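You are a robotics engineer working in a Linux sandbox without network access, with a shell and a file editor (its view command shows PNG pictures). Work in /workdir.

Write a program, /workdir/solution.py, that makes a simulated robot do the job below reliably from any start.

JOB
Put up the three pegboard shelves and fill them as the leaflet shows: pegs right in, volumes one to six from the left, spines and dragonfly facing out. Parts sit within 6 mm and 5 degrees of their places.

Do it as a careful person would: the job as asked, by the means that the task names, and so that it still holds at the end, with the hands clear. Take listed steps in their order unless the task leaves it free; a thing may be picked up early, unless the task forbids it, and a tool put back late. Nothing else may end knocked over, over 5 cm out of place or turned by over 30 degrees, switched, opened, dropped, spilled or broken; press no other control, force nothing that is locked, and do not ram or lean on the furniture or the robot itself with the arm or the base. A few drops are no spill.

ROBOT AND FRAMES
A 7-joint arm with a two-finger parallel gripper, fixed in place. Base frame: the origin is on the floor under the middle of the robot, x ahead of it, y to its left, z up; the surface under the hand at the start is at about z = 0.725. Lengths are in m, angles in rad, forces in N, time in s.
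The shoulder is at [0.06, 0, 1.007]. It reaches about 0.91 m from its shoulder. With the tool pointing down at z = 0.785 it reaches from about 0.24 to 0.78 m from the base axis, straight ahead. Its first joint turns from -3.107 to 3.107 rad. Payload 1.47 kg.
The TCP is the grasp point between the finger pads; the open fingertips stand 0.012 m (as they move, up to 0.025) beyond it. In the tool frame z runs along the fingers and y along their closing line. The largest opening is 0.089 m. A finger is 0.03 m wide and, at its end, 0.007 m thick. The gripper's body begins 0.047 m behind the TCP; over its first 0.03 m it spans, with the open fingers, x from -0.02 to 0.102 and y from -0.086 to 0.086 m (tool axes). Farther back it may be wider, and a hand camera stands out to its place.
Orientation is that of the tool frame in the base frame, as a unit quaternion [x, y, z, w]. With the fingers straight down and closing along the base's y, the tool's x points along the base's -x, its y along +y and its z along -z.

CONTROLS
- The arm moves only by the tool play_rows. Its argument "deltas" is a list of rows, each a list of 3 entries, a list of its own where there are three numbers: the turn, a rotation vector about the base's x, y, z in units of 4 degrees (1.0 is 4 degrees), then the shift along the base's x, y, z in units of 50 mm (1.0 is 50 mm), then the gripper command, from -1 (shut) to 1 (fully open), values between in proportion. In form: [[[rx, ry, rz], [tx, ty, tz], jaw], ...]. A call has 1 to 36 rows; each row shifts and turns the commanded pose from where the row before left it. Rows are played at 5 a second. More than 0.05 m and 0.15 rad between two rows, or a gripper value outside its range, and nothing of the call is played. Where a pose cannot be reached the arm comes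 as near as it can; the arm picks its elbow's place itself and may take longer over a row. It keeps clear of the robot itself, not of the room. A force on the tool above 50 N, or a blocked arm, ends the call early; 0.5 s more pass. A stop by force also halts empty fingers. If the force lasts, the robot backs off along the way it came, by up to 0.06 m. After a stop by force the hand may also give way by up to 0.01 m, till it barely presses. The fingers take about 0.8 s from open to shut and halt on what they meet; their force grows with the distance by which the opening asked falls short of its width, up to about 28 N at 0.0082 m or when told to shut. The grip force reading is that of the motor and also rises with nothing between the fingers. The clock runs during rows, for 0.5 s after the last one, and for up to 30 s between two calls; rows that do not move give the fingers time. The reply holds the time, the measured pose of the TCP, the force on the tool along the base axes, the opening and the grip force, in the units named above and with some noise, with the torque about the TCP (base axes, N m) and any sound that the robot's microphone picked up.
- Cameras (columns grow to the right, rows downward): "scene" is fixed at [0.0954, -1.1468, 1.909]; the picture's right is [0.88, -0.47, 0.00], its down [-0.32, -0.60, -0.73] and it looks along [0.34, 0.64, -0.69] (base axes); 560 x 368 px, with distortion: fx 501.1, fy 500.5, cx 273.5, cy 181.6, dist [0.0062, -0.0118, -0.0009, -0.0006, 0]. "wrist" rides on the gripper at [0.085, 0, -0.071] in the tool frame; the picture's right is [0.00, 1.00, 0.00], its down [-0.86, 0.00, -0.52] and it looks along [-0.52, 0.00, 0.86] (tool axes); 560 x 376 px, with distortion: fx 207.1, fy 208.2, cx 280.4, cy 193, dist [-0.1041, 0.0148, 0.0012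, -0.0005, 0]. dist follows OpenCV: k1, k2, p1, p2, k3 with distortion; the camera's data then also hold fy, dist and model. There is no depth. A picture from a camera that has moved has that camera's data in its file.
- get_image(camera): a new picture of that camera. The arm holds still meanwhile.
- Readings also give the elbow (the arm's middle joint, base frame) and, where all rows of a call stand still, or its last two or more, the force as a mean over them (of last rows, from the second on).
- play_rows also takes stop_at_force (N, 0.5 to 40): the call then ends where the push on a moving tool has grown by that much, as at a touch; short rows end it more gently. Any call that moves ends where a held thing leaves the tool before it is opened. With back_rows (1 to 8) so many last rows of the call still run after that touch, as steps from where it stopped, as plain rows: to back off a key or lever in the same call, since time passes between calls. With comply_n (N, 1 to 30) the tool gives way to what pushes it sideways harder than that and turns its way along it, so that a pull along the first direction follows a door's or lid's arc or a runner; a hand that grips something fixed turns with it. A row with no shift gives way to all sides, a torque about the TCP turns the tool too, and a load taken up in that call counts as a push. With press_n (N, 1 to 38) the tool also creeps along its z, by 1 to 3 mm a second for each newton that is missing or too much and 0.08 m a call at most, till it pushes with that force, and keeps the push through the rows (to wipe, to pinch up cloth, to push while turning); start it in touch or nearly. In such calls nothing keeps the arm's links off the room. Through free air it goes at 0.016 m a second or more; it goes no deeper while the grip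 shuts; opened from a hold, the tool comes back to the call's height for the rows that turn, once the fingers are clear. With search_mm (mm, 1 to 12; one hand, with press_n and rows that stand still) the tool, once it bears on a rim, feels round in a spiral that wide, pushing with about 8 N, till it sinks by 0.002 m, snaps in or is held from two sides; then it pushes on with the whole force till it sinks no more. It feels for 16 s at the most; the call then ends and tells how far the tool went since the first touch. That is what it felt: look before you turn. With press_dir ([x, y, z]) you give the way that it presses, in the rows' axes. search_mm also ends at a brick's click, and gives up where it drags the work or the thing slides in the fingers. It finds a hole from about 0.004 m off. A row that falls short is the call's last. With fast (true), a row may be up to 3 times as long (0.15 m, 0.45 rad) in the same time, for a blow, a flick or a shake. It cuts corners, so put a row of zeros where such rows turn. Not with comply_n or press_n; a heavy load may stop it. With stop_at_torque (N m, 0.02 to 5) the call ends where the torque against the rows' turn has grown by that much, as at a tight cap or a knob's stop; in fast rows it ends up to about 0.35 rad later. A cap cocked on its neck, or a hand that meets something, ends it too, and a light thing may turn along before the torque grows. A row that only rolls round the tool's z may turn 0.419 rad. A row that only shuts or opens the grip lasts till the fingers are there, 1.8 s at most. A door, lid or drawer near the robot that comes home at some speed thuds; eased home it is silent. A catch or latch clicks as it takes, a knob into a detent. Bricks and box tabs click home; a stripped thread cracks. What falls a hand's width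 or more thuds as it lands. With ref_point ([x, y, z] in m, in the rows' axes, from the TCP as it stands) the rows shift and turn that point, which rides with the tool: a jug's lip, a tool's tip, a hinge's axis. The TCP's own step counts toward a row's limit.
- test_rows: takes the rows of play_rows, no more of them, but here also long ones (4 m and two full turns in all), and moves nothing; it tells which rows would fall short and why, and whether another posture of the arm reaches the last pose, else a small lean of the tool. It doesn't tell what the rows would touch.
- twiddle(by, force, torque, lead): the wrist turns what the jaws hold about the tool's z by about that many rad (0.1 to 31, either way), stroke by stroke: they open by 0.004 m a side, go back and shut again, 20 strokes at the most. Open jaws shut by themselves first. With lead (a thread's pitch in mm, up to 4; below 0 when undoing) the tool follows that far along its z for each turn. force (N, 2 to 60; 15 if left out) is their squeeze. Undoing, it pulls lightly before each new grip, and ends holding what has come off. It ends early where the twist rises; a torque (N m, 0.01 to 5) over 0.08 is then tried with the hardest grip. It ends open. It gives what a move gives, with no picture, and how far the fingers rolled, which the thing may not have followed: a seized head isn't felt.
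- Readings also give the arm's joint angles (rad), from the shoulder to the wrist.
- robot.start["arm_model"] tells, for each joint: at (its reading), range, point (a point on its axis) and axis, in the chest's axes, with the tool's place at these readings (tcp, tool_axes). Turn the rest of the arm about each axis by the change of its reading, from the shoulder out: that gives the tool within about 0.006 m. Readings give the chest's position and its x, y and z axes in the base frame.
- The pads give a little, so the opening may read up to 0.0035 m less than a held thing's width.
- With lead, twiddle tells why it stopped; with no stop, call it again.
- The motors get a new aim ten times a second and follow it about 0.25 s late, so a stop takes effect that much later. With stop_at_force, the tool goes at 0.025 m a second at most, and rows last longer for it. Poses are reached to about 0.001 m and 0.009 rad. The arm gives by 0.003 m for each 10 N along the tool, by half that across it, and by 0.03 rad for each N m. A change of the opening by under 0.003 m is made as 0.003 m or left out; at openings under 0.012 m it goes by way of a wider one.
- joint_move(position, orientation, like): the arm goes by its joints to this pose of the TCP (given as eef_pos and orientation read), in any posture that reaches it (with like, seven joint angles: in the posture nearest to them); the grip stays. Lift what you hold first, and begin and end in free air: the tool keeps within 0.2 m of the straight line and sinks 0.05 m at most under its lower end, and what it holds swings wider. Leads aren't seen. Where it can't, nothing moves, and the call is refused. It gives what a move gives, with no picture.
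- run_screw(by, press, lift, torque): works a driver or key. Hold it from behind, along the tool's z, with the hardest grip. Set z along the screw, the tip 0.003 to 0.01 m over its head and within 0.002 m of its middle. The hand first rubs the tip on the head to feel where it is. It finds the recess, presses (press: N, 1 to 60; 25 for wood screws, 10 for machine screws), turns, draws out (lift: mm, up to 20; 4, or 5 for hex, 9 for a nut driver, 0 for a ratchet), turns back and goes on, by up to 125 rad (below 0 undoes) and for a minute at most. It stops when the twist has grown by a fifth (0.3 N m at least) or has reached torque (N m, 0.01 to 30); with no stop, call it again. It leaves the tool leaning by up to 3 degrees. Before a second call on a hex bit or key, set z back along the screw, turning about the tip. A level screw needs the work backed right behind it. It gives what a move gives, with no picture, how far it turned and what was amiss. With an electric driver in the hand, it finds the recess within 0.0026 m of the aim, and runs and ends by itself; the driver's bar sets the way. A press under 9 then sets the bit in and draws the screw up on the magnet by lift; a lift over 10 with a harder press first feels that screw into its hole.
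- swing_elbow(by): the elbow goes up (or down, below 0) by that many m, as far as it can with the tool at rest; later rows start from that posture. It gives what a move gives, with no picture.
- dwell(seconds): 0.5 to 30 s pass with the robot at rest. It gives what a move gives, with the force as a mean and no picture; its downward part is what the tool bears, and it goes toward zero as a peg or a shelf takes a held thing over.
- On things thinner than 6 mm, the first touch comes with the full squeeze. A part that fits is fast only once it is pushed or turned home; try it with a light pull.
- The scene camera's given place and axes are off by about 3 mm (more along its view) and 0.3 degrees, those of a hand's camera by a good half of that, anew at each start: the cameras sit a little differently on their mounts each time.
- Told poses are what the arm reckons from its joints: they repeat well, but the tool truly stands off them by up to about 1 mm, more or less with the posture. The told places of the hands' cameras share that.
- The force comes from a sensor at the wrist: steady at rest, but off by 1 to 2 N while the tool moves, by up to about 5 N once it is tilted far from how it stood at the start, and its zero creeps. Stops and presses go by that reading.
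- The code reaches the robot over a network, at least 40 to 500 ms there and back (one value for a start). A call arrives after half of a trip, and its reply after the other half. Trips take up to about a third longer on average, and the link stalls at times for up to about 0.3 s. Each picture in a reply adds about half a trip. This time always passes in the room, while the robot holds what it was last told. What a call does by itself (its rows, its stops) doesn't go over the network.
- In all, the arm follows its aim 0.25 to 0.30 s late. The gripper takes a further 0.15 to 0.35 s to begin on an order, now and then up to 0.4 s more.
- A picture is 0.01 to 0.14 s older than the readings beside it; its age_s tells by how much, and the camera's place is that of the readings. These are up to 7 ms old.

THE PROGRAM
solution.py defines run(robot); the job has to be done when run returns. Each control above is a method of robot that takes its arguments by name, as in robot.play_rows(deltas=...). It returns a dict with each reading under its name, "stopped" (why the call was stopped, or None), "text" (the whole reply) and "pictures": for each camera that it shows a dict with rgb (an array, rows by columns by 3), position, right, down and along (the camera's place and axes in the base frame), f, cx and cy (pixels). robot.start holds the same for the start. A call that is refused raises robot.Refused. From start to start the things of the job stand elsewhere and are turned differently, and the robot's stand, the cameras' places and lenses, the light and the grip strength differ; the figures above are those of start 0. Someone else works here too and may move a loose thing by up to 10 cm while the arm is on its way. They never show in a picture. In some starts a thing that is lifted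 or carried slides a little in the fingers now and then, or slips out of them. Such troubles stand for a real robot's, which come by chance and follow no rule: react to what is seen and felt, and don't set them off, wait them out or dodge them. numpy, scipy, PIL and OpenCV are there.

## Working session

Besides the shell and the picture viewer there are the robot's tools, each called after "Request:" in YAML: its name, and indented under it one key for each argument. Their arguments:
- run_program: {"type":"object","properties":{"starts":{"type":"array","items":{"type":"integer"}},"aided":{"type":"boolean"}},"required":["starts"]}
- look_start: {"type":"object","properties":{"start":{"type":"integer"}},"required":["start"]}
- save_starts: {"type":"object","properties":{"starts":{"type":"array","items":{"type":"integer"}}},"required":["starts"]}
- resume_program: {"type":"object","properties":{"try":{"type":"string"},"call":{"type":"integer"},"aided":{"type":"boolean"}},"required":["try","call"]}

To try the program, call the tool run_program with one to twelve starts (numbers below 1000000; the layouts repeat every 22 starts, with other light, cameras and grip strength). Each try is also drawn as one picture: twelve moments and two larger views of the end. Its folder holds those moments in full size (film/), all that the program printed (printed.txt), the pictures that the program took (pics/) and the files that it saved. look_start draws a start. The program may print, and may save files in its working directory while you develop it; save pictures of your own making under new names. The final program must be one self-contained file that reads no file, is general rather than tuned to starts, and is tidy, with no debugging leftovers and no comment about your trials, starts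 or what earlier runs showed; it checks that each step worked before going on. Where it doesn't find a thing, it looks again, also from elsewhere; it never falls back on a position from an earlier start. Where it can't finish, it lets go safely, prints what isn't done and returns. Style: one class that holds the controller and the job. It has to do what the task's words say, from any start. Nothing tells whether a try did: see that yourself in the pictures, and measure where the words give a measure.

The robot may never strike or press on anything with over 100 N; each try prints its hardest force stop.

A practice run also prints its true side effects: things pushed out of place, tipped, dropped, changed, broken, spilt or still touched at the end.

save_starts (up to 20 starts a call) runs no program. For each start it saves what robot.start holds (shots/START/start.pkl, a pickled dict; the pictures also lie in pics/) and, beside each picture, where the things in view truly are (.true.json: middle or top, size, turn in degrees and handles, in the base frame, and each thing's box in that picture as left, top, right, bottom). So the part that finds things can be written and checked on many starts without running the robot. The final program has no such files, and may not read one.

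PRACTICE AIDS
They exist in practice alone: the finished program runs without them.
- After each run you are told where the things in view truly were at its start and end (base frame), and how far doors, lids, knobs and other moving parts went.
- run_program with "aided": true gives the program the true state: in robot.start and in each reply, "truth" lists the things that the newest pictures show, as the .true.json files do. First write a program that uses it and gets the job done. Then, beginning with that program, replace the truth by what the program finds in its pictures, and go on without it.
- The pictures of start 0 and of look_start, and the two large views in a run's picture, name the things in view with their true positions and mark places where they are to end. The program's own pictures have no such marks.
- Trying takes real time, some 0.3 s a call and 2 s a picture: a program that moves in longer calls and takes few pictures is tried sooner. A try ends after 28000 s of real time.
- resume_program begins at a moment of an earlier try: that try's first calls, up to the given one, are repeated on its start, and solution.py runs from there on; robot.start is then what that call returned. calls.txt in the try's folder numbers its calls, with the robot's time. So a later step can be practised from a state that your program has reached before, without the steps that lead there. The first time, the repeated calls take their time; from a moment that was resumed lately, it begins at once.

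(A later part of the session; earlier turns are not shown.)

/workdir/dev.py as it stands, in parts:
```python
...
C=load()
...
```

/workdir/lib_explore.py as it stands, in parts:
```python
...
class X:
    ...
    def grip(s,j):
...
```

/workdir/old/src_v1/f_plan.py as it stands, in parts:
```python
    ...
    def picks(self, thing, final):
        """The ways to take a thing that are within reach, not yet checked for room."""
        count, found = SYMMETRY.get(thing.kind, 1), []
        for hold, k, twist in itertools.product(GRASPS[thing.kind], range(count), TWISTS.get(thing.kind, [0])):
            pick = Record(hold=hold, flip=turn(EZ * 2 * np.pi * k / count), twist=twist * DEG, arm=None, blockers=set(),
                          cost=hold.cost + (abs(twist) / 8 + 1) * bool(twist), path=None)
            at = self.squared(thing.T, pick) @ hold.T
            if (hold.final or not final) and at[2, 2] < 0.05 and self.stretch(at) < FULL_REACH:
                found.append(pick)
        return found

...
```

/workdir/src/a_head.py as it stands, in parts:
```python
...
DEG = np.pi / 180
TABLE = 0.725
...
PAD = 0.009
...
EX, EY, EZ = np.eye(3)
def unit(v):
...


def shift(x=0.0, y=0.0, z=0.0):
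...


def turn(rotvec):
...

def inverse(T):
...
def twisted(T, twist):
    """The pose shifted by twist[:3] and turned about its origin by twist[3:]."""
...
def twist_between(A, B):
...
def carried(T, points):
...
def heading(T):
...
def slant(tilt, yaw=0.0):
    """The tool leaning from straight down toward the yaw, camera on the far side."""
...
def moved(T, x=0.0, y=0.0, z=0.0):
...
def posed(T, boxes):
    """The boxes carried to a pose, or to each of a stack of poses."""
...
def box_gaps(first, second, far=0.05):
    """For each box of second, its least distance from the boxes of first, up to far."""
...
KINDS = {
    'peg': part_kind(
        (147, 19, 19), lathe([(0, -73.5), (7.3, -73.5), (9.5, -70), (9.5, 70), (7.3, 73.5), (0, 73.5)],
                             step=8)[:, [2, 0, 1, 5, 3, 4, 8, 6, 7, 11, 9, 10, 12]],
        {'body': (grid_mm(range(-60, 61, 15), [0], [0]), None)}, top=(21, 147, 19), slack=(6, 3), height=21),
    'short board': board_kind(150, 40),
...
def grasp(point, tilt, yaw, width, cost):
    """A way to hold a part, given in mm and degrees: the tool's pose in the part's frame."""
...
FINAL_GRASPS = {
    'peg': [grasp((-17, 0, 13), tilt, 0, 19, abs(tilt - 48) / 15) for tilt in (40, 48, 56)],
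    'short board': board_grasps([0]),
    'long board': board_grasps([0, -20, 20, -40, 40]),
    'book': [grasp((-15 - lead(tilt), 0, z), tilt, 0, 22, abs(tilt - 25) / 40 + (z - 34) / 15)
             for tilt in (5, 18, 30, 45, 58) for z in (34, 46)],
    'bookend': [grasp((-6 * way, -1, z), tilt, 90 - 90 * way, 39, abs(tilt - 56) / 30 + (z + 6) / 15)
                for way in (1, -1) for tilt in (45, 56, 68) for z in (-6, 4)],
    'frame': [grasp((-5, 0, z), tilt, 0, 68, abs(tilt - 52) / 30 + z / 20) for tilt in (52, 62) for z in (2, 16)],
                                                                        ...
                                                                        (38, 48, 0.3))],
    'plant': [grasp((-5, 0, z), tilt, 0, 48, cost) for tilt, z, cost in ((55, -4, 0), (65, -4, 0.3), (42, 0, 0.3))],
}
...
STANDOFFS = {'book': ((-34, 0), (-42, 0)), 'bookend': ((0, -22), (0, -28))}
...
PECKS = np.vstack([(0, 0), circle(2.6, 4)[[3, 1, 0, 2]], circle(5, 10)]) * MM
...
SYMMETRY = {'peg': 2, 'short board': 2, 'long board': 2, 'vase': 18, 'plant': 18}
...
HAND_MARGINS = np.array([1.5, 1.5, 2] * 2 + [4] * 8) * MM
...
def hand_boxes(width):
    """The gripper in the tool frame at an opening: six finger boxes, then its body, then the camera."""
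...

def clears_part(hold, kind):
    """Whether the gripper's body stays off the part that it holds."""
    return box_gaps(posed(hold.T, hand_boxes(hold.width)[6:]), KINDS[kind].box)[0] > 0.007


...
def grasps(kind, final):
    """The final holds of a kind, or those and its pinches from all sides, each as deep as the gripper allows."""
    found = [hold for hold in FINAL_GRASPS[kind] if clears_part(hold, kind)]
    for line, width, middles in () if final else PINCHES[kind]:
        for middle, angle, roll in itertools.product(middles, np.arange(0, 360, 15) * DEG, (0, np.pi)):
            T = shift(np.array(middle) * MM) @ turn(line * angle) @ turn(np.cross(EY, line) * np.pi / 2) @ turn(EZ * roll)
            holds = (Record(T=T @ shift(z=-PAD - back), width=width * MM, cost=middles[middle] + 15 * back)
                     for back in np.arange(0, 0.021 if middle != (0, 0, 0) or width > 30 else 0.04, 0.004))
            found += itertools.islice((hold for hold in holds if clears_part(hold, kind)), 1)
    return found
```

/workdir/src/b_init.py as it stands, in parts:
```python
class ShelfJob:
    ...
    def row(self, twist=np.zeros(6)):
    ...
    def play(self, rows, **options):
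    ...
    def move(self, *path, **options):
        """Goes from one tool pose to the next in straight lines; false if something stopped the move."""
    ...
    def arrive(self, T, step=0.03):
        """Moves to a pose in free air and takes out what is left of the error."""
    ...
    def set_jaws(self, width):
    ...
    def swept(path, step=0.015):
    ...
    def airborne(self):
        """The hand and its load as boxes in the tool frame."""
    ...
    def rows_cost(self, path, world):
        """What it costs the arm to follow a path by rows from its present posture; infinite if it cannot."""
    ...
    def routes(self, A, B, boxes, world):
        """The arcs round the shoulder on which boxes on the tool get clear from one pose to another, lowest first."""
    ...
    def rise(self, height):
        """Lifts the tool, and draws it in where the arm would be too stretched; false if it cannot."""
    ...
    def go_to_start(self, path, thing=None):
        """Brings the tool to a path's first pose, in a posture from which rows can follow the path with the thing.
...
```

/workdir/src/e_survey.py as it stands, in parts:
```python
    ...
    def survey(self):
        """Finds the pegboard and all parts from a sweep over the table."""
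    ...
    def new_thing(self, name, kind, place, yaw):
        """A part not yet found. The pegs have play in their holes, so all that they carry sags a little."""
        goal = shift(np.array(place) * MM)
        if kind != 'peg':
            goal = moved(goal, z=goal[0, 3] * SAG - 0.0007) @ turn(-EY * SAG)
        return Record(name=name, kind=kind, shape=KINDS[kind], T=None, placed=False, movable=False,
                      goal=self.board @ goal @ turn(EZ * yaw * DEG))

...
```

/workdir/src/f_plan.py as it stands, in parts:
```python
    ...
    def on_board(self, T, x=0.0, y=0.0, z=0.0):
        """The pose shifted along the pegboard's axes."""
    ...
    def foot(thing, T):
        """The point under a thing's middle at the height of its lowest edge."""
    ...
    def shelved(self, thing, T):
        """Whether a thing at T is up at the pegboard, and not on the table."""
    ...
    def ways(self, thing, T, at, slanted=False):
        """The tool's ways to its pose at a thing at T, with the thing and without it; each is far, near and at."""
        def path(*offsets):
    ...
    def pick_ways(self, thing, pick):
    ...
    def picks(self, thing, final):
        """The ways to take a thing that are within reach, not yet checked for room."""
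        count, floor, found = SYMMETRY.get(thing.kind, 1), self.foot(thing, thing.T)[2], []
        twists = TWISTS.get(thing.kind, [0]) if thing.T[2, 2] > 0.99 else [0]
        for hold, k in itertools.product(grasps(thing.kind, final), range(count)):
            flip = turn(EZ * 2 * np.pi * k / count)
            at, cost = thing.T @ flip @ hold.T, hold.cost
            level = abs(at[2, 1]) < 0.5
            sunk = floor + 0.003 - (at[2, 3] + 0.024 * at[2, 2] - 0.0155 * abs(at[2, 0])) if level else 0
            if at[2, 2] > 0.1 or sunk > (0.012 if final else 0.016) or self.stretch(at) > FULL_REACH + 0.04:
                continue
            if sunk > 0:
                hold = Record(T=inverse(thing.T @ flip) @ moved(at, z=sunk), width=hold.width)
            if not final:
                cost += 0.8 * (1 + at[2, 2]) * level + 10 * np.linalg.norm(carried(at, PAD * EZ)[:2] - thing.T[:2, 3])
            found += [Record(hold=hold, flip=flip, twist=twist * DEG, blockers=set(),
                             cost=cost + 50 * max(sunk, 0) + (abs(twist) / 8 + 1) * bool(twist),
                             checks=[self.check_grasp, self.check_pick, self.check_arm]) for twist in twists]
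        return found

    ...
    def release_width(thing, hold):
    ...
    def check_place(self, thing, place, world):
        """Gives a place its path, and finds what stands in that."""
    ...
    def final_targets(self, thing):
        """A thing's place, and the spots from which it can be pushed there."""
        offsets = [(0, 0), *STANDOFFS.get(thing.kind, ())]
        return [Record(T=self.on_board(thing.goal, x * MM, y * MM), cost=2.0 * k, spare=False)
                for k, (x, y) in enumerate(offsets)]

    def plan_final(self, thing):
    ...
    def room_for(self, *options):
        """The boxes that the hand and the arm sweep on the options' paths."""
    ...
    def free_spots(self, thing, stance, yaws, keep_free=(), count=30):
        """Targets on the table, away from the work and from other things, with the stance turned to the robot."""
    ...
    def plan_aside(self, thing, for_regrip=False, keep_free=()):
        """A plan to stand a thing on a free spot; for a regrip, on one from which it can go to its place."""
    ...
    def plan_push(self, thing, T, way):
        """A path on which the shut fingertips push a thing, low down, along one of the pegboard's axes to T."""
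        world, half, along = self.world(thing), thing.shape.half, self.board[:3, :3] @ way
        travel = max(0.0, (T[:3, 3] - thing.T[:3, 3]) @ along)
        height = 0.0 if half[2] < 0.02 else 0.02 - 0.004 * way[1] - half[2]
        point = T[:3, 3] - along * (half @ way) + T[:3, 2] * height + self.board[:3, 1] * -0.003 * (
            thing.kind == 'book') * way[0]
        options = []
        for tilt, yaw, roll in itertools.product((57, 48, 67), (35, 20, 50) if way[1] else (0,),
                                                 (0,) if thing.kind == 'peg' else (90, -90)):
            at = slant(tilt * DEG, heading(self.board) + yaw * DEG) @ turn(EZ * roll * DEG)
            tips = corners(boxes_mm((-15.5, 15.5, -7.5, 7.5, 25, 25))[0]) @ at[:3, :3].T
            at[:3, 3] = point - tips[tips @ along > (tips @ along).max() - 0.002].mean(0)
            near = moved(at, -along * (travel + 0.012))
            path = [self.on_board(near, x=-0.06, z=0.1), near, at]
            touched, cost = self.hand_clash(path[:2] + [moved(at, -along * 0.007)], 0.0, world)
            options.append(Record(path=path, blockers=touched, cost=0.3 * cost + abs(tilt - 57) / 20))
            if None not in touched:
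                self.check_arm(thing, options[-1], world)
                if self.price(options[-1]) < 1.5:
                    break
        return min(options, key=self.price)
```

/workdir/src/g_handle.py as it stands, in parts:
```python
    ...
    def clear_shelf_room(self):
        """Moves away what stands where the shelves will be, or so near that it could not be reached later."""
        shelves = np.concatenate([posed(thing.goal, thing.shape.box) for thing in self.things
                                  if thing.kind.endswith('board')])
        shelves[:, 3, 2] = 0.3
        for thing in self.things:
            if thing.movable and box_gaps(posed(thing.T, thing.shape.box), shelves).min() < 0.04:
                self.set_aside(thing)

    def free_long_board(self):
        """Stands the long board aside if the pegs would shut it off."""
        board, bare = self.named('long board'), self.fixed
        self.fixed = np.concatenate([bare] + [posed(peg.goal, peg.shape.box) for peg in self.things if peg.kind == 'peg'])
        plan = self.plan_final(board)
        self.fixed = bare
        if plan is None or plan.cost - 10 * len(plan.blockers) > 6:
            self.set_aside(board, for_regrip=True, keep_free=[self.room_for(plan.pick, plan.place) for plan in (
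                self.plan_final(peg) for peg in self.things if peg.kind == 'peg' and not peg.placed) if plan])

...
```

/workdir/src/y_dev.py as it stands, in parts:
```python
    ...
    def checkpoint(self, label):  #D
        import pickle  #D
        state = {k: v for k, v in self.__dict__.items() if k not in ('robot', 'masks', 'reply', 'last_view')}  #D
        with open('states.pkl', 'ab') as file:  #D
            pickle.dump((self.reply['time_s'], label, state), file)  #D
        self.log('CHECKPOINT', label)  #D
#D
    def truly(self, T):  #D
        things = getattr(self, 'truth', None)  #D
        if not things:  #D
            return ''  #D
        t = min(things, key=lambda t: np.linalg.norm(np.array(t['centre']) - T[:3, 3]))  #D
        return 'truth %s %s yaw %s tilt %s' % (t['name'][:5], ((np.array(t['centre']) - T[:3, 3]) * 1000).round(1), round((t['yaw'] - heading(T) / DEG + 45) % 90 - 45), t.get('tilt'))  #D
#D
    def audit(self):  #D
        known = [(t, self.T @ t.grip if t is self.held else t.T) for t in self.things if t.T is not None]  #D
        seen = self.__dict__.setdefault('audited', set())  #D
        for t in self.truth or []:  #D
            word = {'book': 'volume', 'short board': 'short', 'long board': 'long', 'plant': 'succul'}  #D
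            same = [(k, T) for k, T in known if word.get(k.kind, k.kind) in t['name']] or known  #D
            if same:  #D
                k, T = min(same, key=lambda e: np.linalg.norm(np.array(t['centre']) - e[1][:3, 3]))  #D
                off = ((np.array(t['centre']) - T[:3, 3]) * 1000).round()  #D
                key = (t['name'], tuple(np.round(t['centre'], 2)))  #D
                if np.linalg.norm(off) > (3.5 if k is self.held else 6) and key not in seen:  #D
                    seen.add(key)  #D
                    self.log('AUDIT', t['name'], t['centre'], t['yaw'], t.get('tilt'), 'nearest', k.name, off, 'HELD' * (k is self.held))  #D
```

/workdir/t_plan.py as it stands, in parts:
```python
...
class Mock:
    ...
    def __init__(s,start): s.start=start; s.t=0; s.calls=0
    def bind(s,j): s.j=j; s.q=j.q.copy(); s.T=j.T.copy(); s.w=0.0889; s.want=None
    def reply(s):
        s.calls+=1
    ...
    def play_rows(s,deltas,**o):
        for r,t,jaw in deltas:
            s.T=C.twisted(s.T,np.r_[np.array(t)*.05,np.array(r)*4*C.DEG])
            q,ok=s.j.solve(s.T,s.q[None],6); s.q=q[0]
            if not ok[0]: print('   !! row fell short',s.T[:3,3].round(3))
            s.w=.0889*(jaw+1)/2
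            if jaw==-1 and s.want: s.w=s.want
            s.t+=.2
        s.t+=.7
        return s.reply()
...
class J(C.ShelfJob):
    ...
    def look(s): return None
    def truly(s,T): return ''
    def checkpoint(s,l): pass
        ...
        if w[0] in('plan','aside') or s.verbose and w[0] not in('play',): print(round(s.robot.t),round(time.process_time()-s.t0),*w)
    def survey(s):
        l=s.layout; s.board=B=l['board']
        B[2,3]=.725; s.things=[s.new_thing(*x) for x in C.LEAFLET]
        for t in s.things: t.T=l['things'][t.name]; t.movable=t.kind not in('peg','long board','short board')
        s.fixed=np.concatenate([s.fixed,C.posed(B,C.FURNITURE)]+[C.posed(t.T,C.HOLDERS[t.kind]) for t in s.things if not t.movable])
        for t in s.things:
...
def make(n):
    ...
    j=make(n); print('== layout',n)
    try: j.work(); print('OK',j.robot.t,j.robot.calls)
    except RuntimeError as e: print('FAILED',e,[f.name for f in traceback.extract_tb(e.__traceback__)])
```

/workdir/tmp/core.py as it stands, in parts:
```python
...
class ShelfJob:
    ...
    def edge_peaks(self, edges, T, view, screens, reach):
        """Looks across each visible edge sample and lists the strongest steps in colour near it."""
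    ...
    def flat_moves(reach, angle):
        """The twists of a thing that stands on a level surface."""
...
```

```bash
cd /workdir && python - <<'E'
p='src/f_plan.py'; s=open(p).read()
s=s.replace('''        height = 0.0 if half[2] < 0.02 else 0.02 - 0.004 * way[1] - half[2]
        point = T[:3, 3] - along * (half @ way) + T[:3, 2] * height + self.board[:3, 1] * -0.003 * (
            thing.kind == 'book') * way[0]
        options = []
        for tilt, yaw, roll in itertools.product((57, 48, 67), (35, 20, 50) if way[1] else (0,),
''','''        height = 0.0 if half[2] < 0.02 else (0.02 if way[0] else 0.016) - half[2]
        point = T[:3, 3] - along * (half @ np.abs(way)) + T[:3, 2] * height
        if thing.kind == 'book':
            point -= self.board[:3, 1] * 0.003 * way[0]
        options = []
        for tilt, yaw, roll in itertools.product((57, 48, 67), way[1] * np.array([35, 20, 50]) if way[1] else (0,),
''')
open(p,'w').write(s)
p='src/e_survey.py'; s=open(p).read()
s=s.replace("placed=False, movable=False,","placed=False, movable=False, tries=0,")
open(p,'w').write(s)
E
cat > src/g_check.py <<'E'
    # ----------------------------------------------------------- checks by eye

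    @staticmethod
    def lose(thing, T):
        """Notes that a thing has to be looked for, and near which pose."""
        thing.T, thing.last, thing.placed = None, T, False

    def refit(self, thing, views, reach=0.008, angle=5 * DEG, T=None):
        """Fits a thing anew on its support, near where it is thought to be."""
        T = thing.T if T is None else T
        is_round = SYMMETRY.get(thing.kind, 1) > 2 and T[2, 2] > 0.99
        fit = self.fit(thing.shape.edges, T, views, self.world(thing).boxes[1:],
                       self.flat_moves(reach, 0 if is_round else angle))
        self.log('refit', thing.name, len(views), reach, (twist_between(T, fit.T) * ([1000] * 3 + [57.3] * 3)).round(1), round(fit.score, 2), round(fit.count), fit.spread.round(2), self.truly(fit.T, thing))  #D
        return fit

    def confirm(self, thing, views):
        """Refits a thing; false if the newest view does not show it at about that pose."""
        fit = self.refit(thing, views, 0.011)
        close, wide = (self.refit(thing, views[-1:], *span, fit.T) for span in ((0.002, DEG), (0.022, 12 * DEG)))
        if close.score < min(0.22, 0.004 * close.count) or wide.score > close.score + 0.15:
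            return False
        thing.T = fit.T
        return True

    def views_of(self, point, distance, bearing, turns):
        """Pictures of a point from above and from the robot's side of it, for each turn that the arm can reach."""
        for yaw in bearing + np.array(turns) * DEG:
            for slope, more in ((30, 0), (15, 0.03), (45, 0.03), (35, 0.08)):
                eye = point - slant(slope * DEG, yaw)[:3, 2] * (distance + more)
                view = self.look_from(eye, slope + 20, yaw / DEG)
                if view:
                    yield view
                    break

    def misplacement(self, thing):
        """The shift and turn of a thing from its place, along the pegboard's axes."""
        return (twist_between(thing.goal, thing.T).reshape(2, 3) @ self.board[:3, :3]).ravel()

    def fault(self, thing):
        """How much of the tolerance a thing's misplacement uses up."""
        miss = self.misplacement(thing)
        return max(np.linalg.norm(miss[:3]) / 0.006, np.linalg.norm(miss[3:]) / (5 * DEG))

    def inspect(self, thing):
        """Measures a thing at the pegboard from two sides, and notes whether it is in its place."""
        middle = thing.T[:3, 3]
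        views = list(self.views_of(middle, 0.2 + 0.3 * thing.shape.half.max(), heading(self.board), (-18, 18)))
        if views and not self.confirm(thing, views):
            self.lose(thing, thing.T)
            raise RuntimeError(f'the {thing.name} does not stand where it was left')
        thing.placed = self.fault(thing) < min(0.55 + 0.1 * thing.tries, 0.95)
        self.log('INSPECT', thing.name, (self.misplacement(thing) * ([1000] * 3 + [57.3] * 3)).round(1), thing.placed, self.truly(thing.goal, thing))  #D

    def fingers(self):
        return posed(self.T, hand_boxes(self.width + 0.003)[:6])

    def learn_grip(self):
        """Finds where the thing just gripped sits along the pads, and notes the edges that it shows there."""
        thing, closing, self.held_edges = self.held, self.T[:3, 1], None
        if thing.kind == 'plant':
            return
        views, edges, T = [self.look()], thing.shape.edges, self.T @ thing.grip
        ends = edges[np.abs(edges[:, 3:6] @ T[:3, :3].T @ closing) > 0.7]
        level = np.r_[unit(np.cross(closing, EZ)), 0, 0, 0][None]
        close, wide = (self.fit(ends, T, views, self.fingers(), level * reach) for reach in (0.002, 0.012))
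        if wide.score > max(0.3, close.score + 0.08):
            T = wide.T
        elif close.score > 0.2:
            T = close.T
        self.log('learn', thing.name, (twist_between(self.T @ thing.grip, T)[:3] * 1000).round(1), round(close.score, 2), round(wide.score, 2), self.truly(T, thing))  #D
        thing.grip, self.held_down = inverse(self.T) @ T, -self.T[2, :3]
        peaks = self.edge_peaks(edges, T, views[0], self.fingers(), 0.003)
        if peaks:
            value = peaks.value * np.exp(-0.5 * (peaks.place / 1.8) ** 2)
            place = np.take_along_axis(peaks.place, value.argmax(1)[:, None], 1)
            edges = edges.copy()
            edges[peaks.index, :3] += (peaks.pull * place / (peaks.pull ** 2).sum(1, keepdims=True)) @ T[:3, :3]
            self.held_edges = np.delete(edges, peaks.index[value.max(1) < 0.15], 0)

    def follow_grip(self):
        """Looks whether the held thing has slid down or swung between the pads, and corrects its grip."""
        if self.held_edges is None:
            return
        thing, views = self.held, [self.look()]
        T, closing, pad = self.T @ thing.grip, self.T[:3, 1], carried(self.T, PAD * EZ)
        down, self.held_down = self.T[:3, :3] @ unit((self.held_down - self.T[2, :3]) * (1, 0, 1)), -self.T[2, :3]

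        def fit_from(slide, swing, scale):
            seed = shift(pad + down * slide) @ turn(closing * swing * DEG) @ shift(-pad) @ T
            moves = np.array([np.r_[down * 0.007, 0, 0, 0], np.r_[np.cross(down, closing) * (0.001 + 0.15 * slide), 0, 0, 0],
                              np.r_[np.cross(closing, seed[:3, 3] - pad), closing] * 7 * DEG])
            fit = self.fit(self.held_edges, seed, views, self.fingers(), moves * scale)
            change = twist_between(T, fit.T)
            fit.merit = fit.score - np.linalg.norm(change[:3]) - 0.1 * np.linalg.norm(change[3:])
            return fit

        still = fit_from(0, 0, 0.08)
        swings = (0, -12, 12, -25, 25) + ((-38, 38, -51, 51, -64, 64) if still.score < 0.35 else ())
        best = max((fit_from(slide, swing, 1) for slide in (0.004, 0.016, 0.028) for swing in swings),
                   key=lambda fit: fit.merit)
        if best.merit > still.merit + 0.05:
            thing.grip = inverse(self.T) @ best.T
        self.log('SLID' if best.merit > still.merit + 0.05 else 'grip', thing.name, round(still.score, 2), round(best.score, 2), (twist_between(T, best.T) * ([1000] * 3 + [57.3] * 3)).round(), self.truly(self.T @ thing.grip, thing))  #D
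E
rm src/g_handle.py; cat > src/h_handle.py <<'E'
    # ---------------------------------------------------------------- handling

    def depth(self, A, B):
        """How far pose B lies beyond pose A toward the pegboard."""
        return (B[:3, 3] - A[:3, 3]) @ self.board[:3, 0]

    def check_load(self):
        """Raises if what was held has left the fingers."""
        thing = self.held
        if thing and (self.width < self.held_width - 0.006 or 'left the tool' in (self.stopped or '')):
            self.play([self.row()] * 6)
            self.held_width = self.width
            if self.width < 0.006:
                self.held = None
                self.lose(thing, self.T @ thing.grip)
                raise RuntimeError(f'the {thing.name} slipped out of the fingers')

    def carry(self, *path, **options):
        arrived, reason = self.move(*path, **options), self.stopped
        self.check_load()
        if not arrived:
            raise RuntimeError(f'a move was {reason}')

    def feel(self, goal, force, step):
        """Moves toward a pose until the tool meets something; tells whether it did."""
        touched = not self.move(goal, step=step, stop_at_force=force)
        self.check_load()
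        return touched

    def sight_pick(self, thing, pick):
        """Goes down to just before a pick, with a look at the thing from afar and from near."""
        views = []
        for _ in range(2):
            views.append(self.look())
            if not self.confirm(thing, views):
                self.move(pick.path[0])
                self.lose(thing, thing.T)
                raise RuntimeError(f'the {thing.name} is not where it was')
            self.arrive(self.pick_ways(thing, pick)[1][1])
        if thing.kind.endswith('board') and abs(thing.T[2, 2]) < 0.5:
            fits = [self.refit(thing, views, 0.002, DEG, thing.T @ turn(EX * angle)) for angle in (0, np.pi)]
            if fits[1].score > fits[0].score + 0.02:
                thing.T = fits[1].T
                self.move(pick.path[0])
                raise RuntimeError(f'the grooves of the {thing.name} are on its other face')

    def pick_up(self, thing, plan):
        pick = plan.pick
        self.go_to_start(plan.path, thing)
        self.set_jaws(pick.opening)
        self.sight_pick(thing, pick)
        loaded, (far, near, at) = self.pick_ways(thing, pick)
        if not self.feel(at, 8, 0.005) and self.arrive(at):
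            self.set_jaws(0)
            self.play([self.row()] * 2)
        if self.jaw > -1 or abs(self.width - pick.hold.width + 0.001) > 0.005:
            self.set_jaws(pick.opening)
            self.move(near, far)
            self.lose(thing, thing.T)
            raise RuntimeError(f'the fingers did not get hold of the {thing.name}')
        thing.grip = inverse(pick.hold.T)
        thing.grip[[0, 2], 3] = (inverse(self.T) @ at @ thing.grip)[[0, 2], 3]
        self.held, self.held_width, thing.placed, thing.movable = thing, self.width, False, True
        self.learn_grip()
        self.carry(loaded[1], step=0.012)
        self.carry(loaded[0])

    def lower(self, at):
        """Lowers the load until it stands. How far a plant has slid down is not seen, so it may stand early."""
        early = self.feel(moved(at, z=0.006), 7, 0.003)
        if not early:
            self.arrive(moved(at, z=0.006))
        if (not early and self.feel(moved(at, z=-0.012), 5, 0.001)) or self.T[2, 3] - at[2, 3] < (
                0.03 if self.held_edges is None else 0.012) and early:
            return True
        return False

    def seat_peg(self, at):
        """Feeds the held peg into its hole, feeling round the hole's place where it meets the rim."""
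        for y, z in PECKS:
            self.arrive(self.on_board(at, -0.042, y, z - 0.001))
            self.feel(self.on_board(self.T, x=0.016), 6, 0.002)
            self.log('peck', y, z, 36 + 1000 * self.depth(at, self.T))  #D
            if self.depth(at, self.T) > -0.029:
                self.feel(self.on_board(self.T, x=self.depth(self.T, at) + 0.002), 14, 0.003)
                self.log('peg depth', 36 + 1000 * self.depth(at, self.T))  #D
                return True
            self.move(self.on_board(self.T, x=-0.006))
        return False

    def lay_board(self, at):
        """Lays the held board on its pegs and slides it back to the pegboard."""
        laid = self.lower(self.on_board(at, x=-0.005))
        if laid:
            self.feel(self.on_board(self.T, x=0.011), 7, 0.001)
        return laid

    def choose_place(self, thing, targets):
        """The first of the targets to which rows can take the thing as it now sits in the fingers."""
        hold, world = Record(T=inverse(thing.grip), width=self.width), self.world()
        for target in targets:
            place = Record(**vars(target), hold=hold)
            self.check_place(thing, place, world)
            if not place.blockers and any(self.rows_cost(route + place.path, world) < 7 for route in itertools.islice(
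                    self.routes(self.T, place.path[0], self.airborne(), world), 3)):
                return place
        raise RuntimeError(f'the {thing.name} cannot be put there as it is held')

    def put_down(self, thing, place, targets):
        """Takes the held thing to a place, or to another of the targets if it slides on the way, and lets it go."""
        for stage in range(3):
            self.follow_grip()
            slid = np.linalg.norm(twist_between(inverse(place.hold.T), thing.grip) * (1, 1, 1, 0.06, 0.06, 0.06)) > 0.005
            if slid:
                if stage == 2:
                    self.carry(place.path[0])
                place = self.choose_place(thing, targets)
            (far, near, at), empty = self.ways(thing, place.T, place.T @ inverse(thing.grip))
            if stage == 0 or slid:
                self.go_to_start([far, near, at] + empty[1::-1])
            if stage == 1 or (stage == 2 and slid):
                self.carry(near, step=0.02)
        seat = {'peg': self.seat_peg, 'short board': self.lay_board, 'long board': self.lay_board}
        if not (self.lower if place.spare else seat.get(thing.kind, self.lower))(at):
            self.carry(near, far, step=0.02)
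            raise RuntimeError(f'the {thing.name} did not come to rest as it should')
        miss = twist_between(place.T, self.T @ thing.grip)
        self.log('released off', (miss * ([1000] * 3 + [57.3] * 3)).round(1))  #D
        thing.T, thing.movable, self.held = twisted(place.T, miss * (1, 1, 0, 0, 0, 1)), place.spare, None
        self.set_jaws(self.release_width(thing, place.hold))
        self.carry(*empty[1::-1], step=0.02)
        if place.spare and not self.confirm(thing, [self.look()]):
            self.lose(thing, thing.T)
            raise RuntimeError(f'the {thing.name} does not stand where it was left')

    def push(self, thing, T, way):
        """Pushes a thing along one of the pegboard's axes to a pose; false if the fingertips cannot get at it."""
        push = self.plan_push(thing, T, way)
        if push.blockers and None not in push.blockers:
            self.clear_way([push])
            push = self.plan_push(thing, T, way)
        if push.blockers:
            return False
        far, near, at = push.path
        along = self.board[:3, :3] @ way
        self.set_jaws(0)
        self.go_to_start(push.path)
        self.arrive(near)
        touched = self.feel(moved(at, along * 0.005 * (thing.kind == 'peg')), 15, 0.003)
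        short = (at - self.T)[:3, 3] @ along
        self.log('pushed', thing.name, (twist_between(at, self.T) * ([1000] * 3 + [57.3] * 3)).round(1))  #D
        thing.T = moved(thing.T, along * ((T - thing.T)[:3, 3] @ along - max(short, 0)))
        self.carry(moved(self.T, -along * 0.015), self.on_board(moved(at, -along * 0.02), x=-0.08, z=0.13))
        if thing.kind == 'peg':
            thing.placed = touched and short < 0.004
            if not touched:
                self.lose(thing, thing.T)
                raise RuntimeError(f'the {thing.name} is not in its hole')
        return True
E
cat > src/j_job.py <<'E'
    # --------------------------------------------------------------------- job

    def named(self, name):
        return next(thing for thing in self.things if thing.name == name)

    def clear_way(self, options, waiting=(), keep_free=()):
        """Sets aside whatever stands in the options' paths; gives the names of what could not be moved."""
        keep_free = (*keep_free, self.room_for(*options))
        return {name for name in sorted(set().union(*(option.blockers for option in options)))
                if not self.set_aside(self.named(name), waiting=waiting, keep_free=keep_free)}

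    def transfer(self, thing, planner, waiting=(), keep_free=(), plan=None):
        """Clears the way for a plan and carries it out; false if the planner has none that can be cleared."""
        stuck = set(waiting)
        for _ in range(8):
            self.stuck = stuck
            plan, self.stuck = plan or planner(), set()
            self.log('plan', thing.name, plan and (plan.blockers, round(float(plan.cost), 1), plan.place.T[:2, 3].round(3).tolist(), 'aside' * plan.place.spare, round(plan.pick.twist / DEG), plan.pick.slanted, round(plan.pick.opening - plan.pick.hold.width, 3), (plan.pick.hold.T[:3, 3] * 1000).round().tolist(), plan.pick.path[2][:3, 2].round(2).tolist()))  #D
            if plan is None:
                break
            if not plan.blockers:
                self.checkpoint(thing.name)  #D
                self.pick_up(thing, plan)
                self.put_down(thing, plan.place, plan.targets)
                return True
            stuck |= self.clear_way([plan], (*waiting, thing.name), keep_free)
            plan = None
        return False

    def set_aside(self, thing, for_regrip=False, waiting=(), keep_free=()):
        """Stands a thing on a free spot, and first whatever is in the way of that."""
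        return self.transfer(thing, lambda: self.plan_aside(thing, for_regrip, keep_free), waiting, keep_free)

    def bring(self, thing):
        """Takes a thing toward its place: straight there, or to a free spot where it can be taken better."""
        plan = self.plan_final(thing)
        if plan and thing.movable and len(plan.pick.blockers - plan.place.blockers) > 1:
            regrip = self.plan_aside(thing, True)
            if regrip and not regrip.blockers:
                return self.transfer(thing, None, plan=regrip)
        return (plan and self.transfer(thing, lambda: self.plan_final(thing), plan=plan)) or self.set_aside(thing, True)

    def nudge(self, thing):
        """Pushes a thing that stands near its place toward it; false if that is not the way to correct it."""
        miss = self.misplacement(thing)
        x, y, z = miss[:3]
        if (thing.kind in ('frame', 'vase', 'plant') or not -0.05 < x < 0.005 or abs(z) > 0.005
                or abs(y) > (0.035 if thing.kind in STANDOFFS else 0.005) or np.linalg.norm(miss[3:]) > 12 * DEG):
            return False
        if thing.kind in STANDOFFS and abs(y) > 0.003 and self.push(thing, self.on_board(thing.goal, x=x), -np.sign(y) * EY):
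            return True
        return (x < -0.002 or thing.kind == 'peg') and self.push(thing, self.on_board(thing.goal, y=y), EX)

    def advance(self, thing):
        """Does the next thing that brings a part nearer to its place, and looks at the outcome."""
        near = self.fault(thing) < 1
        if not (self.nudge(thing) or self.bring(thing) or near):
            raise RuntimeError(f'there is no way to take the {thing.name} to its place')
        thing.tries += near
        if thing.kind != 'peg' and self.shelved(thing, thing.T):
            self.inspect(thing)

    def clear_shelf_room(self):
        """Moves away what stands where the shelves will be, or so near that it could not be reached later."""
        shelves = np.concatenate([posed(thing.goal, thing.shape.box) for thing in self.things
                                  if thing.kind.endswith('board')])
        shelves[:, 3, 2] = 0.3
        for thing in self.things:
            if thing.movable and box_gaps(posed(thing.T, thing.shape.box), shelves).min() < 0.04:
                self.set_aside(thing)

    def free_long_board(self):
        """Stands the long board aside if the pegs would shut it off."""
        board, bare = self.named('long board'), self.fixed
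        self.fixed = np.concatenate([bare] + [posed(peg.goal, peg.shape.box) for peg in self.things if peg.kind == 'peg'])
        plan = self.plan_final(board)
        self.fixed = bare
        self.log('free long board', plan and (plan.blockers, plan.cost))  #D
        if plan is None or plan.cost - 10 * len(plan.blockers) > 8:
            self.set_aside(board, for_regrip=True, keep_free=[self.room_for(plan) for plan in (
                self.plan_final(peg) for peg in self.things if peg.kind == 'peg' and not peg.placed) if plan])

    def park(self, thing):
        """Stands the held thing on a free spot."""
        stance = turn(EZ * (heading(thing.goal) - heading(self.board))) @ thing.shape.rest
        spots = self.free_spots(thing, stance, {yaw: abs(yaw) / 90 for yaw in range(-150, 181, 30)}, count=6)
        self.put_down(thing, self.choose_place(thing, spots), spots)

    def step(self):
        """Does the most urgent piece of work; false if there is none left."""
        if self.held:
            self.park(self.held)
            return True
        thing = next((thing for thing in self.things if not thing.placed and thing.T is not None), None)
        if thing is None:
            return False
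        if thing.name == 'peg 1' and thing.T is not None:
            self.clear_shelf_room()
        if thing.name == 'peg 5' and not self.shelved(thing, thing.T) and not self.named('long board').movable:
            self.free_long_board()
        self.advance(thing)
        return True

    def work(self):
        self.survey()
        troubles = 0
        while troubles < 6:
            try:
                if not self.step():
                    break
            except RuntimeError as trouble:
                print(trouble)
                self.log('TROUBLE', trouble)  #D
                self.look()  #D
                troubles += 1
                self.rise(0.04)
                for thing in self.things:  #D
                    thing.movable = thing.movable and thing.T is not None  #D
E
python - <<'E'
p='/workdir/src/y_dev.py'; s=open(p).read()
old=s[s.index("    def truly("):s.index("    def audit(")]
s=s.replace(old,'''    def truly(self, T, thing):  #D
        word = {'book': 'volume', 'short board': 'short', 'long board': 'long', 'plant': 'succul'}.get(thing.kind, thing.kind)  #D
        things = [t for t in getattr(self, 'truth', None) or [] if word in t['name']]  #D
        if not things:  #D
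            return ''  #D
        t = min(things, key=lambda t: np.linalg.norm(np.array(t['centre']) - T[:3, 3]))  #D
        return 'truth %s %s yaw %s tilt %s' % (t['name'][:5], ((np.array(t['centre']) - T[:3, 3]) * 1000).round(1), round((t['yaw'] - heading(T) / DEG + 45) % 90 - 45), t.get('tilt'))  #D
#D
''')
s=s.replace("('robot', 'masks', 'reply', 'last_view')","('robot', 'masks', 'reply', 'last_view', 'truth')")
open(p,'w').write(s)
p='/workdir/t_plan.py'; s=open(p).read()
old=s[s.index("    def truly(s,T)"):s.index("    def survey(s)")]
s=s.replace(old,'''    def truly(s,*a): return ''
    def checkpoint(s,l): pass
    def confirm(s,*a): return True
    def refit(s,thing,views,*a,**k): return Record(T=thing.T,score=1)
    def learn_grip(s): s.held_edges=None; s.robot.want=None; s.robot.keep=s.width
    def look_from(s,*a):
        s.look=lambda:True
        return super().look_from(*a)
    def feel(s,goal,force,step):
        s.move(goal); return force!=8 and force!=7
    def lower(s,at): s.move(at); return True
    def lay_board(s,at): s.move(at); return True
    def seat_peg(s,at): s.move(at); return True
    def swing(s,q):
        if s.held: print('!!jointmove',s.held.name)
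        return super().swing(q)
    def pick_up(s,thing,plan):
        s.robot.want=plan.pick.hold.width; super().pick_up(thing,plan)
    def log(s,*w):
        if w[0] in('plan','TROUBLE','free long board') or s.verbose and w[0] not in('play',): print(round(s.robot.t),round(time.process_time()-s.t0),*w)
''')
s=s.replace("            s.w=.0889*(jaw+1)/2\n            if jaw==-1 and s.want: s.w=s.want","            s.w=.0889*(jaw+1)/2\n            if jaw>-1: s.keep=None\n            if jaw==-1 and (s.want or s.keep): s.w=s.want or s.keep")
s=s.replace("s.want=None\n    def reply","s.want=s.keep=None\n    def reply")
s=s.replace("try: j.work(); print('OK',j.robot.t,j.robot.calls)","try: j.work(); print('OK' if all(t.placed for t in j.things) else 'FAILED',round(j.robot.t),j.robot.calls)")
open(p,'w').write(s)
E
python -c "
from dev import *
import time
for k in C.KINDS:
    t=time.time(); print(k,len(C.FINAL_GRASPS[k]),len(C.grasps(k,True)),len(C.grasps(k,False)),round(time.time()-t,2))
"; OMP_NUM_THREADS=1 timeout 500 python t_plan.py 3 2>&1 | cut -c1-170
```

```text
peg 3 3 51 0.03
short board 20 16 128 0.19
long board 100 62 114 0.23
book 10 10 352 0.32
bookend 12 6 198 0.05
frame 4 4 290 0.12
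vase 4 4 90 0.03
plant 3 1 49 0.01
== layout 3
0 1 plan volume 3 (set(), 3.4, [0.315, -0.54], 'aside', 0, False, 0.016, [-0.0, 0.0, 33.0], [0.0, 0.0, -1.0])
34 2 plan plant (set(), 2.8, [0.435, -0.51], 'aside', 0, False, 0.01, [-4.0, 0.0, 12.0], [0.13, 0.22, -0.97])
67 3 plan peg 1 (set(), 7.0, [0.778, 0.179], '', 0, False, 0.006, [-17.0, -0.0, 22.0], [0.64, 0.0, -0.77])
102 4 plan peg 2 ({'left bookend'}, 14.6, [0.778, 0.099], '', 0, False, 0.016, [-17.0, 0.0, 21.0], [0.74, -0.0, -0.67])
102 5 plan left bookend (set(), 2.4, [0.255, -0.66], 'aside', 0, False, 0.016, [0.0, -4.0, 5.0], [0.0, -0.0, -1.0])
132 5 plan peg 2 (set(), 4.9, [0.778, 0.099], '', 0, False, 0.016, [-17.0, 0.0, 21.0], [0.74, -0.0, -0.67])
163 7 plan peg 3 ({'volume 5'}, 15.1, [0.778, 0.019], '', 0, False, 0.016, [-17.0, 0.0, 21.0], [0.74, -0.0, -0.67])
163 7 plan volume 5 (set(), 6.2, [0.555, -0.511], 'aside', 0, False, 0.016, [-0.0, 0.0, 33.0], [0.0, 0.0, -1.0])
192 8 plan peg 3 (set(), 5.1, [0.778, 0.019], '', 0, False, 0.016, [-17.0, 0.0, 21.0], [0.74, -0.0, -0.67])
223 9 plan peg 4 (set(), 3.3, [0.778, -0.221], '', 0, False, 0.016, [-17.0, 0.0, 21.0], [0.74, -0.0, -0.67])
252 10 free long board None
252 14 plan long board (set(), 6.1, [0.285, -0.3], 'aside', 0, False, 0.016, [-35.0, -8.0, -0.0], [-0.0, -0.5, -0.87])
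277 14 plan peg 5 (set(), 3.0, [0.778, -0.301], '', 0, False, 0.016, [-17.0, 0.0, 21.0], [0.74, -0.0, -0.67])
306 15 plan peg 6 (set(), 1.7, [0.777, -0.381], '', 0, False, 0.016, [-17.0, 0.0, 21.0], [0.74, 0.0, -0.67])
335 15 plan long board (set(), 3.4, [0.762, -0.101], '', 0, False, 0.016, [-23.0, 0.0, 0.0], [-0.0, 0.0, -1.0])
374 17 plan left board ({'volume 1'}, 15.8, [0.762, 0.139], '', 0, False, 0.016, [-37.0, 0.0, 0.0], [0.5, -0.0, -0.87])
374 17 plan volume 1 (set(), 4.9, [0.435, -0.66], 'aside', 0, False, 0.016, [-10.0, 0.0, 36.0], [0.26, -0.01, -0.97])
403 19 plan left board (set(), 6.8, [0.762, 0.139], '', 0, False, 0.016, [-37.0, 0.0, 0.0], [0.5, -0.0, -0.87])
444 20 plan right board (set(), 3.3, [0.762, -0.341], '', 0, False, 0.016, [-23.0, 0.0, 0.0], [0.0, -0.0, -1.0])
481 21 plan left bookend (set(), 5.0, [0.762, -0.033], '', 0, False, 0.016, [-6.0, -1.0, 4.0], [0.23, -0.8, -0.56])
542 23 plan volume 1 (set(), 3.0, [0.728, -0.043], '', 0, False, 0.016, [-37.0, 0.0, 34.0], [0.15, -0.27, -0.95])
597 25 plan volume 2 ({'volume 6'}, 18.6, [0.728, -0.066], '', 12, False, 0.016, [-37.0, 0.0, 34.0], [0.31, 0.04, -0.95])
597 25 plan volume 6 (set(), 5.2, [0.255, -0.66], 'aside', 0, False, 0.01, [-10.0, 0.0, 36.0], [0.26, 0.02, -0.97])
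629 26 plan volume 2 (set(), 8.5, [0.728, -0.066], '', 12, False, 0.016, [-37.0, 0.0, 34.0], [0.31, 0.04, -0.95])
693 27 plan volume 3 (set(), 4.9, [0.728, -0.089], '', 0, False, 0.016, [-40.0, 0.0, 34.0], [0.21, -0.45, -0.87])
752 29 plan volume 4 (set(), 4.4, [0.728, -0.112], '', 0, False, 0.016, [-33.0, 0.0, 34.0], [0.08, 0.02, -1.0])
809 30 plan volume 5 (set(), 3.9, [0.728, -0.136], '', 0, False, 0.016, [-40.0, 0.0, 34.0], [0.35, -0.36, -0.87])
870 32 plan volume 6 (set(), 4.0, [0.728, -0.159], '', 0, False, 0.016, [-40.0, 0.0, 34.0], [0.14, -0.48, -0.87])
930 42 plan right bookend None
there is no way to take the right bookend to its place
930 42 TROUBLE there is no way to take the right bookend to its place
931 51 plan right bookend None
there is no way to take the right bookend to its place
931 51 TROUBLE there is no way to take the right bookend to its place
932 60 plan right bookend None
there is no way to take the right bookend to its place
932 60 TROUBLE there is no way to take the right bookend to its place
933 68 plan right bookend None
there is no way to take the right bookend to its place
933 68 TROUBLE there is no way to take the right bookend to its place
935 77 plan right bookend None
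there is no way to take the right bookend to its place
935 77 TROUBLE there is no way to take the right bookend to its place
936 85 plan right bookend None
there is no way to take the right bookend to its place
936 85 TROUBLE there is no way to take the right bookend to its place
FAILED 937 529
```

```bash
cd /workdir && python - <<'E'
p='src/a_head.py'; s=open(p).read()
s=s.replace("grasp((-6 * way, -1, z), tilt, 90 - 90 * way, 39, abs(tilt - 56) / 30 + (z + 6) / 15)\n                for way in (1, -1) for tilt in (45, 56, 68) for z in (-6, 4)]","grasp((-16 * way, -1, z), tilt, 90 - 90 * way, 39, abs(tilt - 56) / 30 + (z + 6) / 15)\n                for way in (1, -1) for tilt in (45, 56, 68) for z in (-6, 4)]")
s=s.replace('''def clears_part(hold, kind):
    """Whether the gripper's body stays off the part that it holds."""
    return box_gaps(posed(hold.T, hand_boxes(hold.width)[6:]), KINDS[kind].box)[0] > 0.007''','''def body_gap(hold, kind):
    """How far the gripper's body stays off the box round the part that it holds."""
    return box_gaps(posed(hold.T, hand_boxes(hold.width)[7:]), KINDS[kind].box)[0]''')
s=s.replace("if clears_part(hold, kind)]","if body_gap(hold, kind) > 0.003]").replace("if clears_part(hold, kind)), 1)","if body_gap(hold, kind) > 0.009), 1)")
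s=s.replace("""    'plant': [grasp((-5, 0, z), tilt, 0, 48, cost) for tilt, z, cost in ((55, -4, 0), (65, -4, 0.3), (42, 0, 0.3))],""","""    'plant': [grasp((-7, 0, z), tilt, 0, 48, cost) for tilt, z, cost in ((55, 0, 0), (65, -2, 0.3), (42, 2, 0.3))],""")
open(p,'w').write(s)
p='src/f_plan.py'; s=open(p).read()
s=s.replace("        count, floor, found = SYMMETRY.get(thing.kind, 1), self.foot(thing, thing.T)[2], []\n","        count, found = SYMMETRY.get(thing.kind, 1), []\n        floor = self.foot(thing, thing.T)[2] if self.shelved(thing, thing.T) and thing.kind != 'peg' else TABLE\n")
s=s.replace("cost=2.0 * k, spare=False)\n                for k, (x, y)","cost=(0, 3.0, 4.0)[k], spare=False)\n                for k, (x, y)")
open(p,'w').write(s)
E
cat > t_dbg.py <<'E'
from t_plan import *
def upto(n,name):
    j=make(n); j.survey()
    for t in j.things:
        if t.name==name: return j,t
        t.T=t.goal; t.placed=True; t.movable=False
def culprits(j,t,path,width):
    w=j.world(t); hand=C.hand_boxes(width); hand[:,3,:3]+=C.HAND_MARGINS[:,None]
    names=[f'fixed{k}' for k in range(len(j.fixed))]+[x.name for x in j.things if x.T is not None and x is not t]
    out=[]
    for h in range(len(hand)):
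        g=C.box_gaps(C.posed(j.swept(path),hand[h:h+1]),w.boxes)
        out+=[(h,names[k],round(g[k]*1000,1)) for k in np.nonzero(g<0)[0]]
    return out
def places(j,t):
    for hold in C.grasps(t.kind,True):
        for tg in j.final_targets(t):
            p=Record(**vars(tg),hold=hold); j.check_place(t,p,j.world(t))
            if hasattr(p,'path'): print((hold.T[:3,3]*1000).round(),hold.T[:3,2].round(2),tg.cost,p.blockers,round(p.cost,1),culprits(j,t,p.path,j.release_width(t,hold))[:4])
if __name__=='__main__':
    j,t=upto(int(sys.argv[1]),sys.argv[2]); places(j,t)
E
python -c "
from dev import *
for k in C.KINDS: print(k,len(C.FINAL_GRASPS[k]),len(C.grasps(k,True)),len(C.grasps(k,False)))
"; python t_dbg.py 3 "right bookend" | cut -c1-200; python t_dbg.py 3 "left bookend" | cut -c1-200 | grep ' 0 '
```

```text
peg 3 3 51
short board 20 16 120
long board 100 70 122
book 10 10 350
bookend 12 12 204
frame 4 4 312
vase 4 4 90
plant 3 3 51
[16. -1. -6.] [-0.71  0.   -0.71] 0 {None} 1.9 [(0, 'volume 6', np.float64(-15.0)), (1, 'volume 6', np.float64(-17.5)), (2, 'volume 5', np.float64(-4.8)), (2, 'volume 6', np.float64(-17.0))]
[16. -1. -6.] [-0.71  0.   -0.71] 3.0 {None} 5.0 [(2, 'volume 6', np.float64(-6.0)), (6, 'volume 5', np.float64(-1.6)), (6, 'volume 6', np.float64(-11.3)), (7, 'volume 5', np.float64(-2.1))]
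[16. -1. -6.] [-0.71  0.   -0.71] 4.0 {None} 5.9 [(2, 'volume 6', np.float64(-0.0)), (6, 'volume 6', np.float64(-11.3)), (7, 'volume 5', np.float64(-2.1)), (7, 'volume 6', np.float64(-2.1))]
[16. -1.  4.] [-0.71  0.   -0.71] 0 {None} 1.6 [(0, 'volume 6', np.float64(-15.0)), (1, 'volume 6', np.float64(-17.5)), (2, 'volume 5', np.float64(-4.8)), (2, 'volume 6', np.float64(-17.0))]
[16. -1.  4.] [-0.71  0.   -0.71] 3.0 {None} 4.9 [(2, 'volume 6', np.float64(-6.0)), (6, 'volume 5', np.float64(-1.6)), (6, 'volume 6', np.float64(-11.3)), (7, 'volume 5', np.float64(-2.1))]
[16. -1.  4.] [-0.71  0.   -0.71] 4.0 {None} 5.8 [(2, 'volume 6', np.float64(-0.0)), (6, 'volume 6', np.float64(-11.3)), (7, 'volume 5', np.float64(-2.1)), (7, 'volume 6', np.float64(-2.1))]
[16. -1. -6.] [-0.83  0.   -0.56] 0 {None} 1.8 [(0, 'volume 6', np.float64(-15.0)), (1, 'volume 6', np.float64(-17.5)), (2, 'volume 5', np.float64(-4.8)), (2, 'volume 6', np.float64(-17.0))]
[16. -1. -6.] [-0.83  0.   -0.56] 3.0 {None} 4.5 [(2, 'volume 6', np.float64(-6.0)), (6, 'volume 5', np.float64(-1.6)), (6, 'volume 6', np.float64(-4.8)), (8, 'volume 6', np.float64(-9.6))]
[16. -1. -6.] [-0.83  0.   -0.56] 4.0 {None} 5.3 [(2, 'volume 6', np.float64(-0.0)), (6, 'volume 6', np.float64(-4.8)), (8, 'volume 6', np.float64(-6.0))]
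[16. -1.  4.] [-0.83  0.   -0.56] 0 {None} 1.5 [(0, 'volume 6', np.float64(-15.0)), (1, 'volume 6', np.float64(-17.5)), (2, 'volume 5', np.float64(-4.8)), (2, 'volume 6', np.float64(-17.0))]
[16. -1.  4.] [-0.83  0.   -0.56] 3.0 {None} 4.5 [(2, 'volume 6', np.float64(-6.0)), (6, 'volume 5', np.float64(-1.6)), (6, 'volume 6', np.float64(-4.8)), (8, 'volume 6', np.float64(-9.6))]
[16. -1.  4.] [-0.83  0.   -0.56] 4.0 {None} 5.3 [(2, 'volume 6', np.float64(-0.0)), (6, 'volume 6', np.float64(-4.8)), (8, 'volume 6', np.float64(-6.0))]
[16. -1. -6.] [-0.93  0.   -0.37] 0 {None} 1.6 [(0, 'volume 6', np.float64(-15.0)), (1, 'volume 6', np.float64(-17.5)), (2, 'volume 5', np.float64(-4.8)), (2, 'volume 6', np.float64(-16.2))]
[16. -1. -6.] [-0.93  0.   -0.37] 3.0 {None} 4.1 [(2, 'volume 6', np.float64(-6.0))]
[16. -1. -6.] [-0.93  0.   -0.37] 4.0 {None} 5.0 [(2, 'volume 6', np.float64(-0.0))]
[16. -1.  4.] [-0.93  0.   -0.37] 0 {None} 1.5 [(0, 'volume 6', np.float64(-15.0)), (1, 'volume 6', np.float64(-17.5)), (2, 'volume 5', np.float64(-4.8)), (2, 'volume 6', np.float64(-16.2))]
[16. -1.  4.] [-0.93  0.   -0.37] 3.0 {None} 4.0 [(2, 'volume 6', np.float64(-6.0))]
[16. -1.  4.] [-0.93  0.   -0.37] 4.0 {None} 4.8 [(2, 'volume 6', np.float64(-0.0))]
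[-16.  -1.  -6.] [ 0.71  0.   -0.71] 0 {None} 0.8 [(7, 'left board', np.float64(-0.8))]
[-16.  -1.   4.] [ 0.71  0.   -0.71] 0 set() 0.5 []
[-16.  -1.  -6.] [ 0.83  0.   -0.56] 0 {None} 0.7 [(7, 'left board', np.float64(-0.8))]
[-16.  -1.   4.] [ 0.83  0.   -0.56] 0 set() 0.5 []
[-16.  -1.  -6.] [ 0.93  0.   -0.37] 0 set() 0.5 []
[-16.  -1.   4.] [ 0.93  0.   -0.37] 0 set() 0.3 []
```

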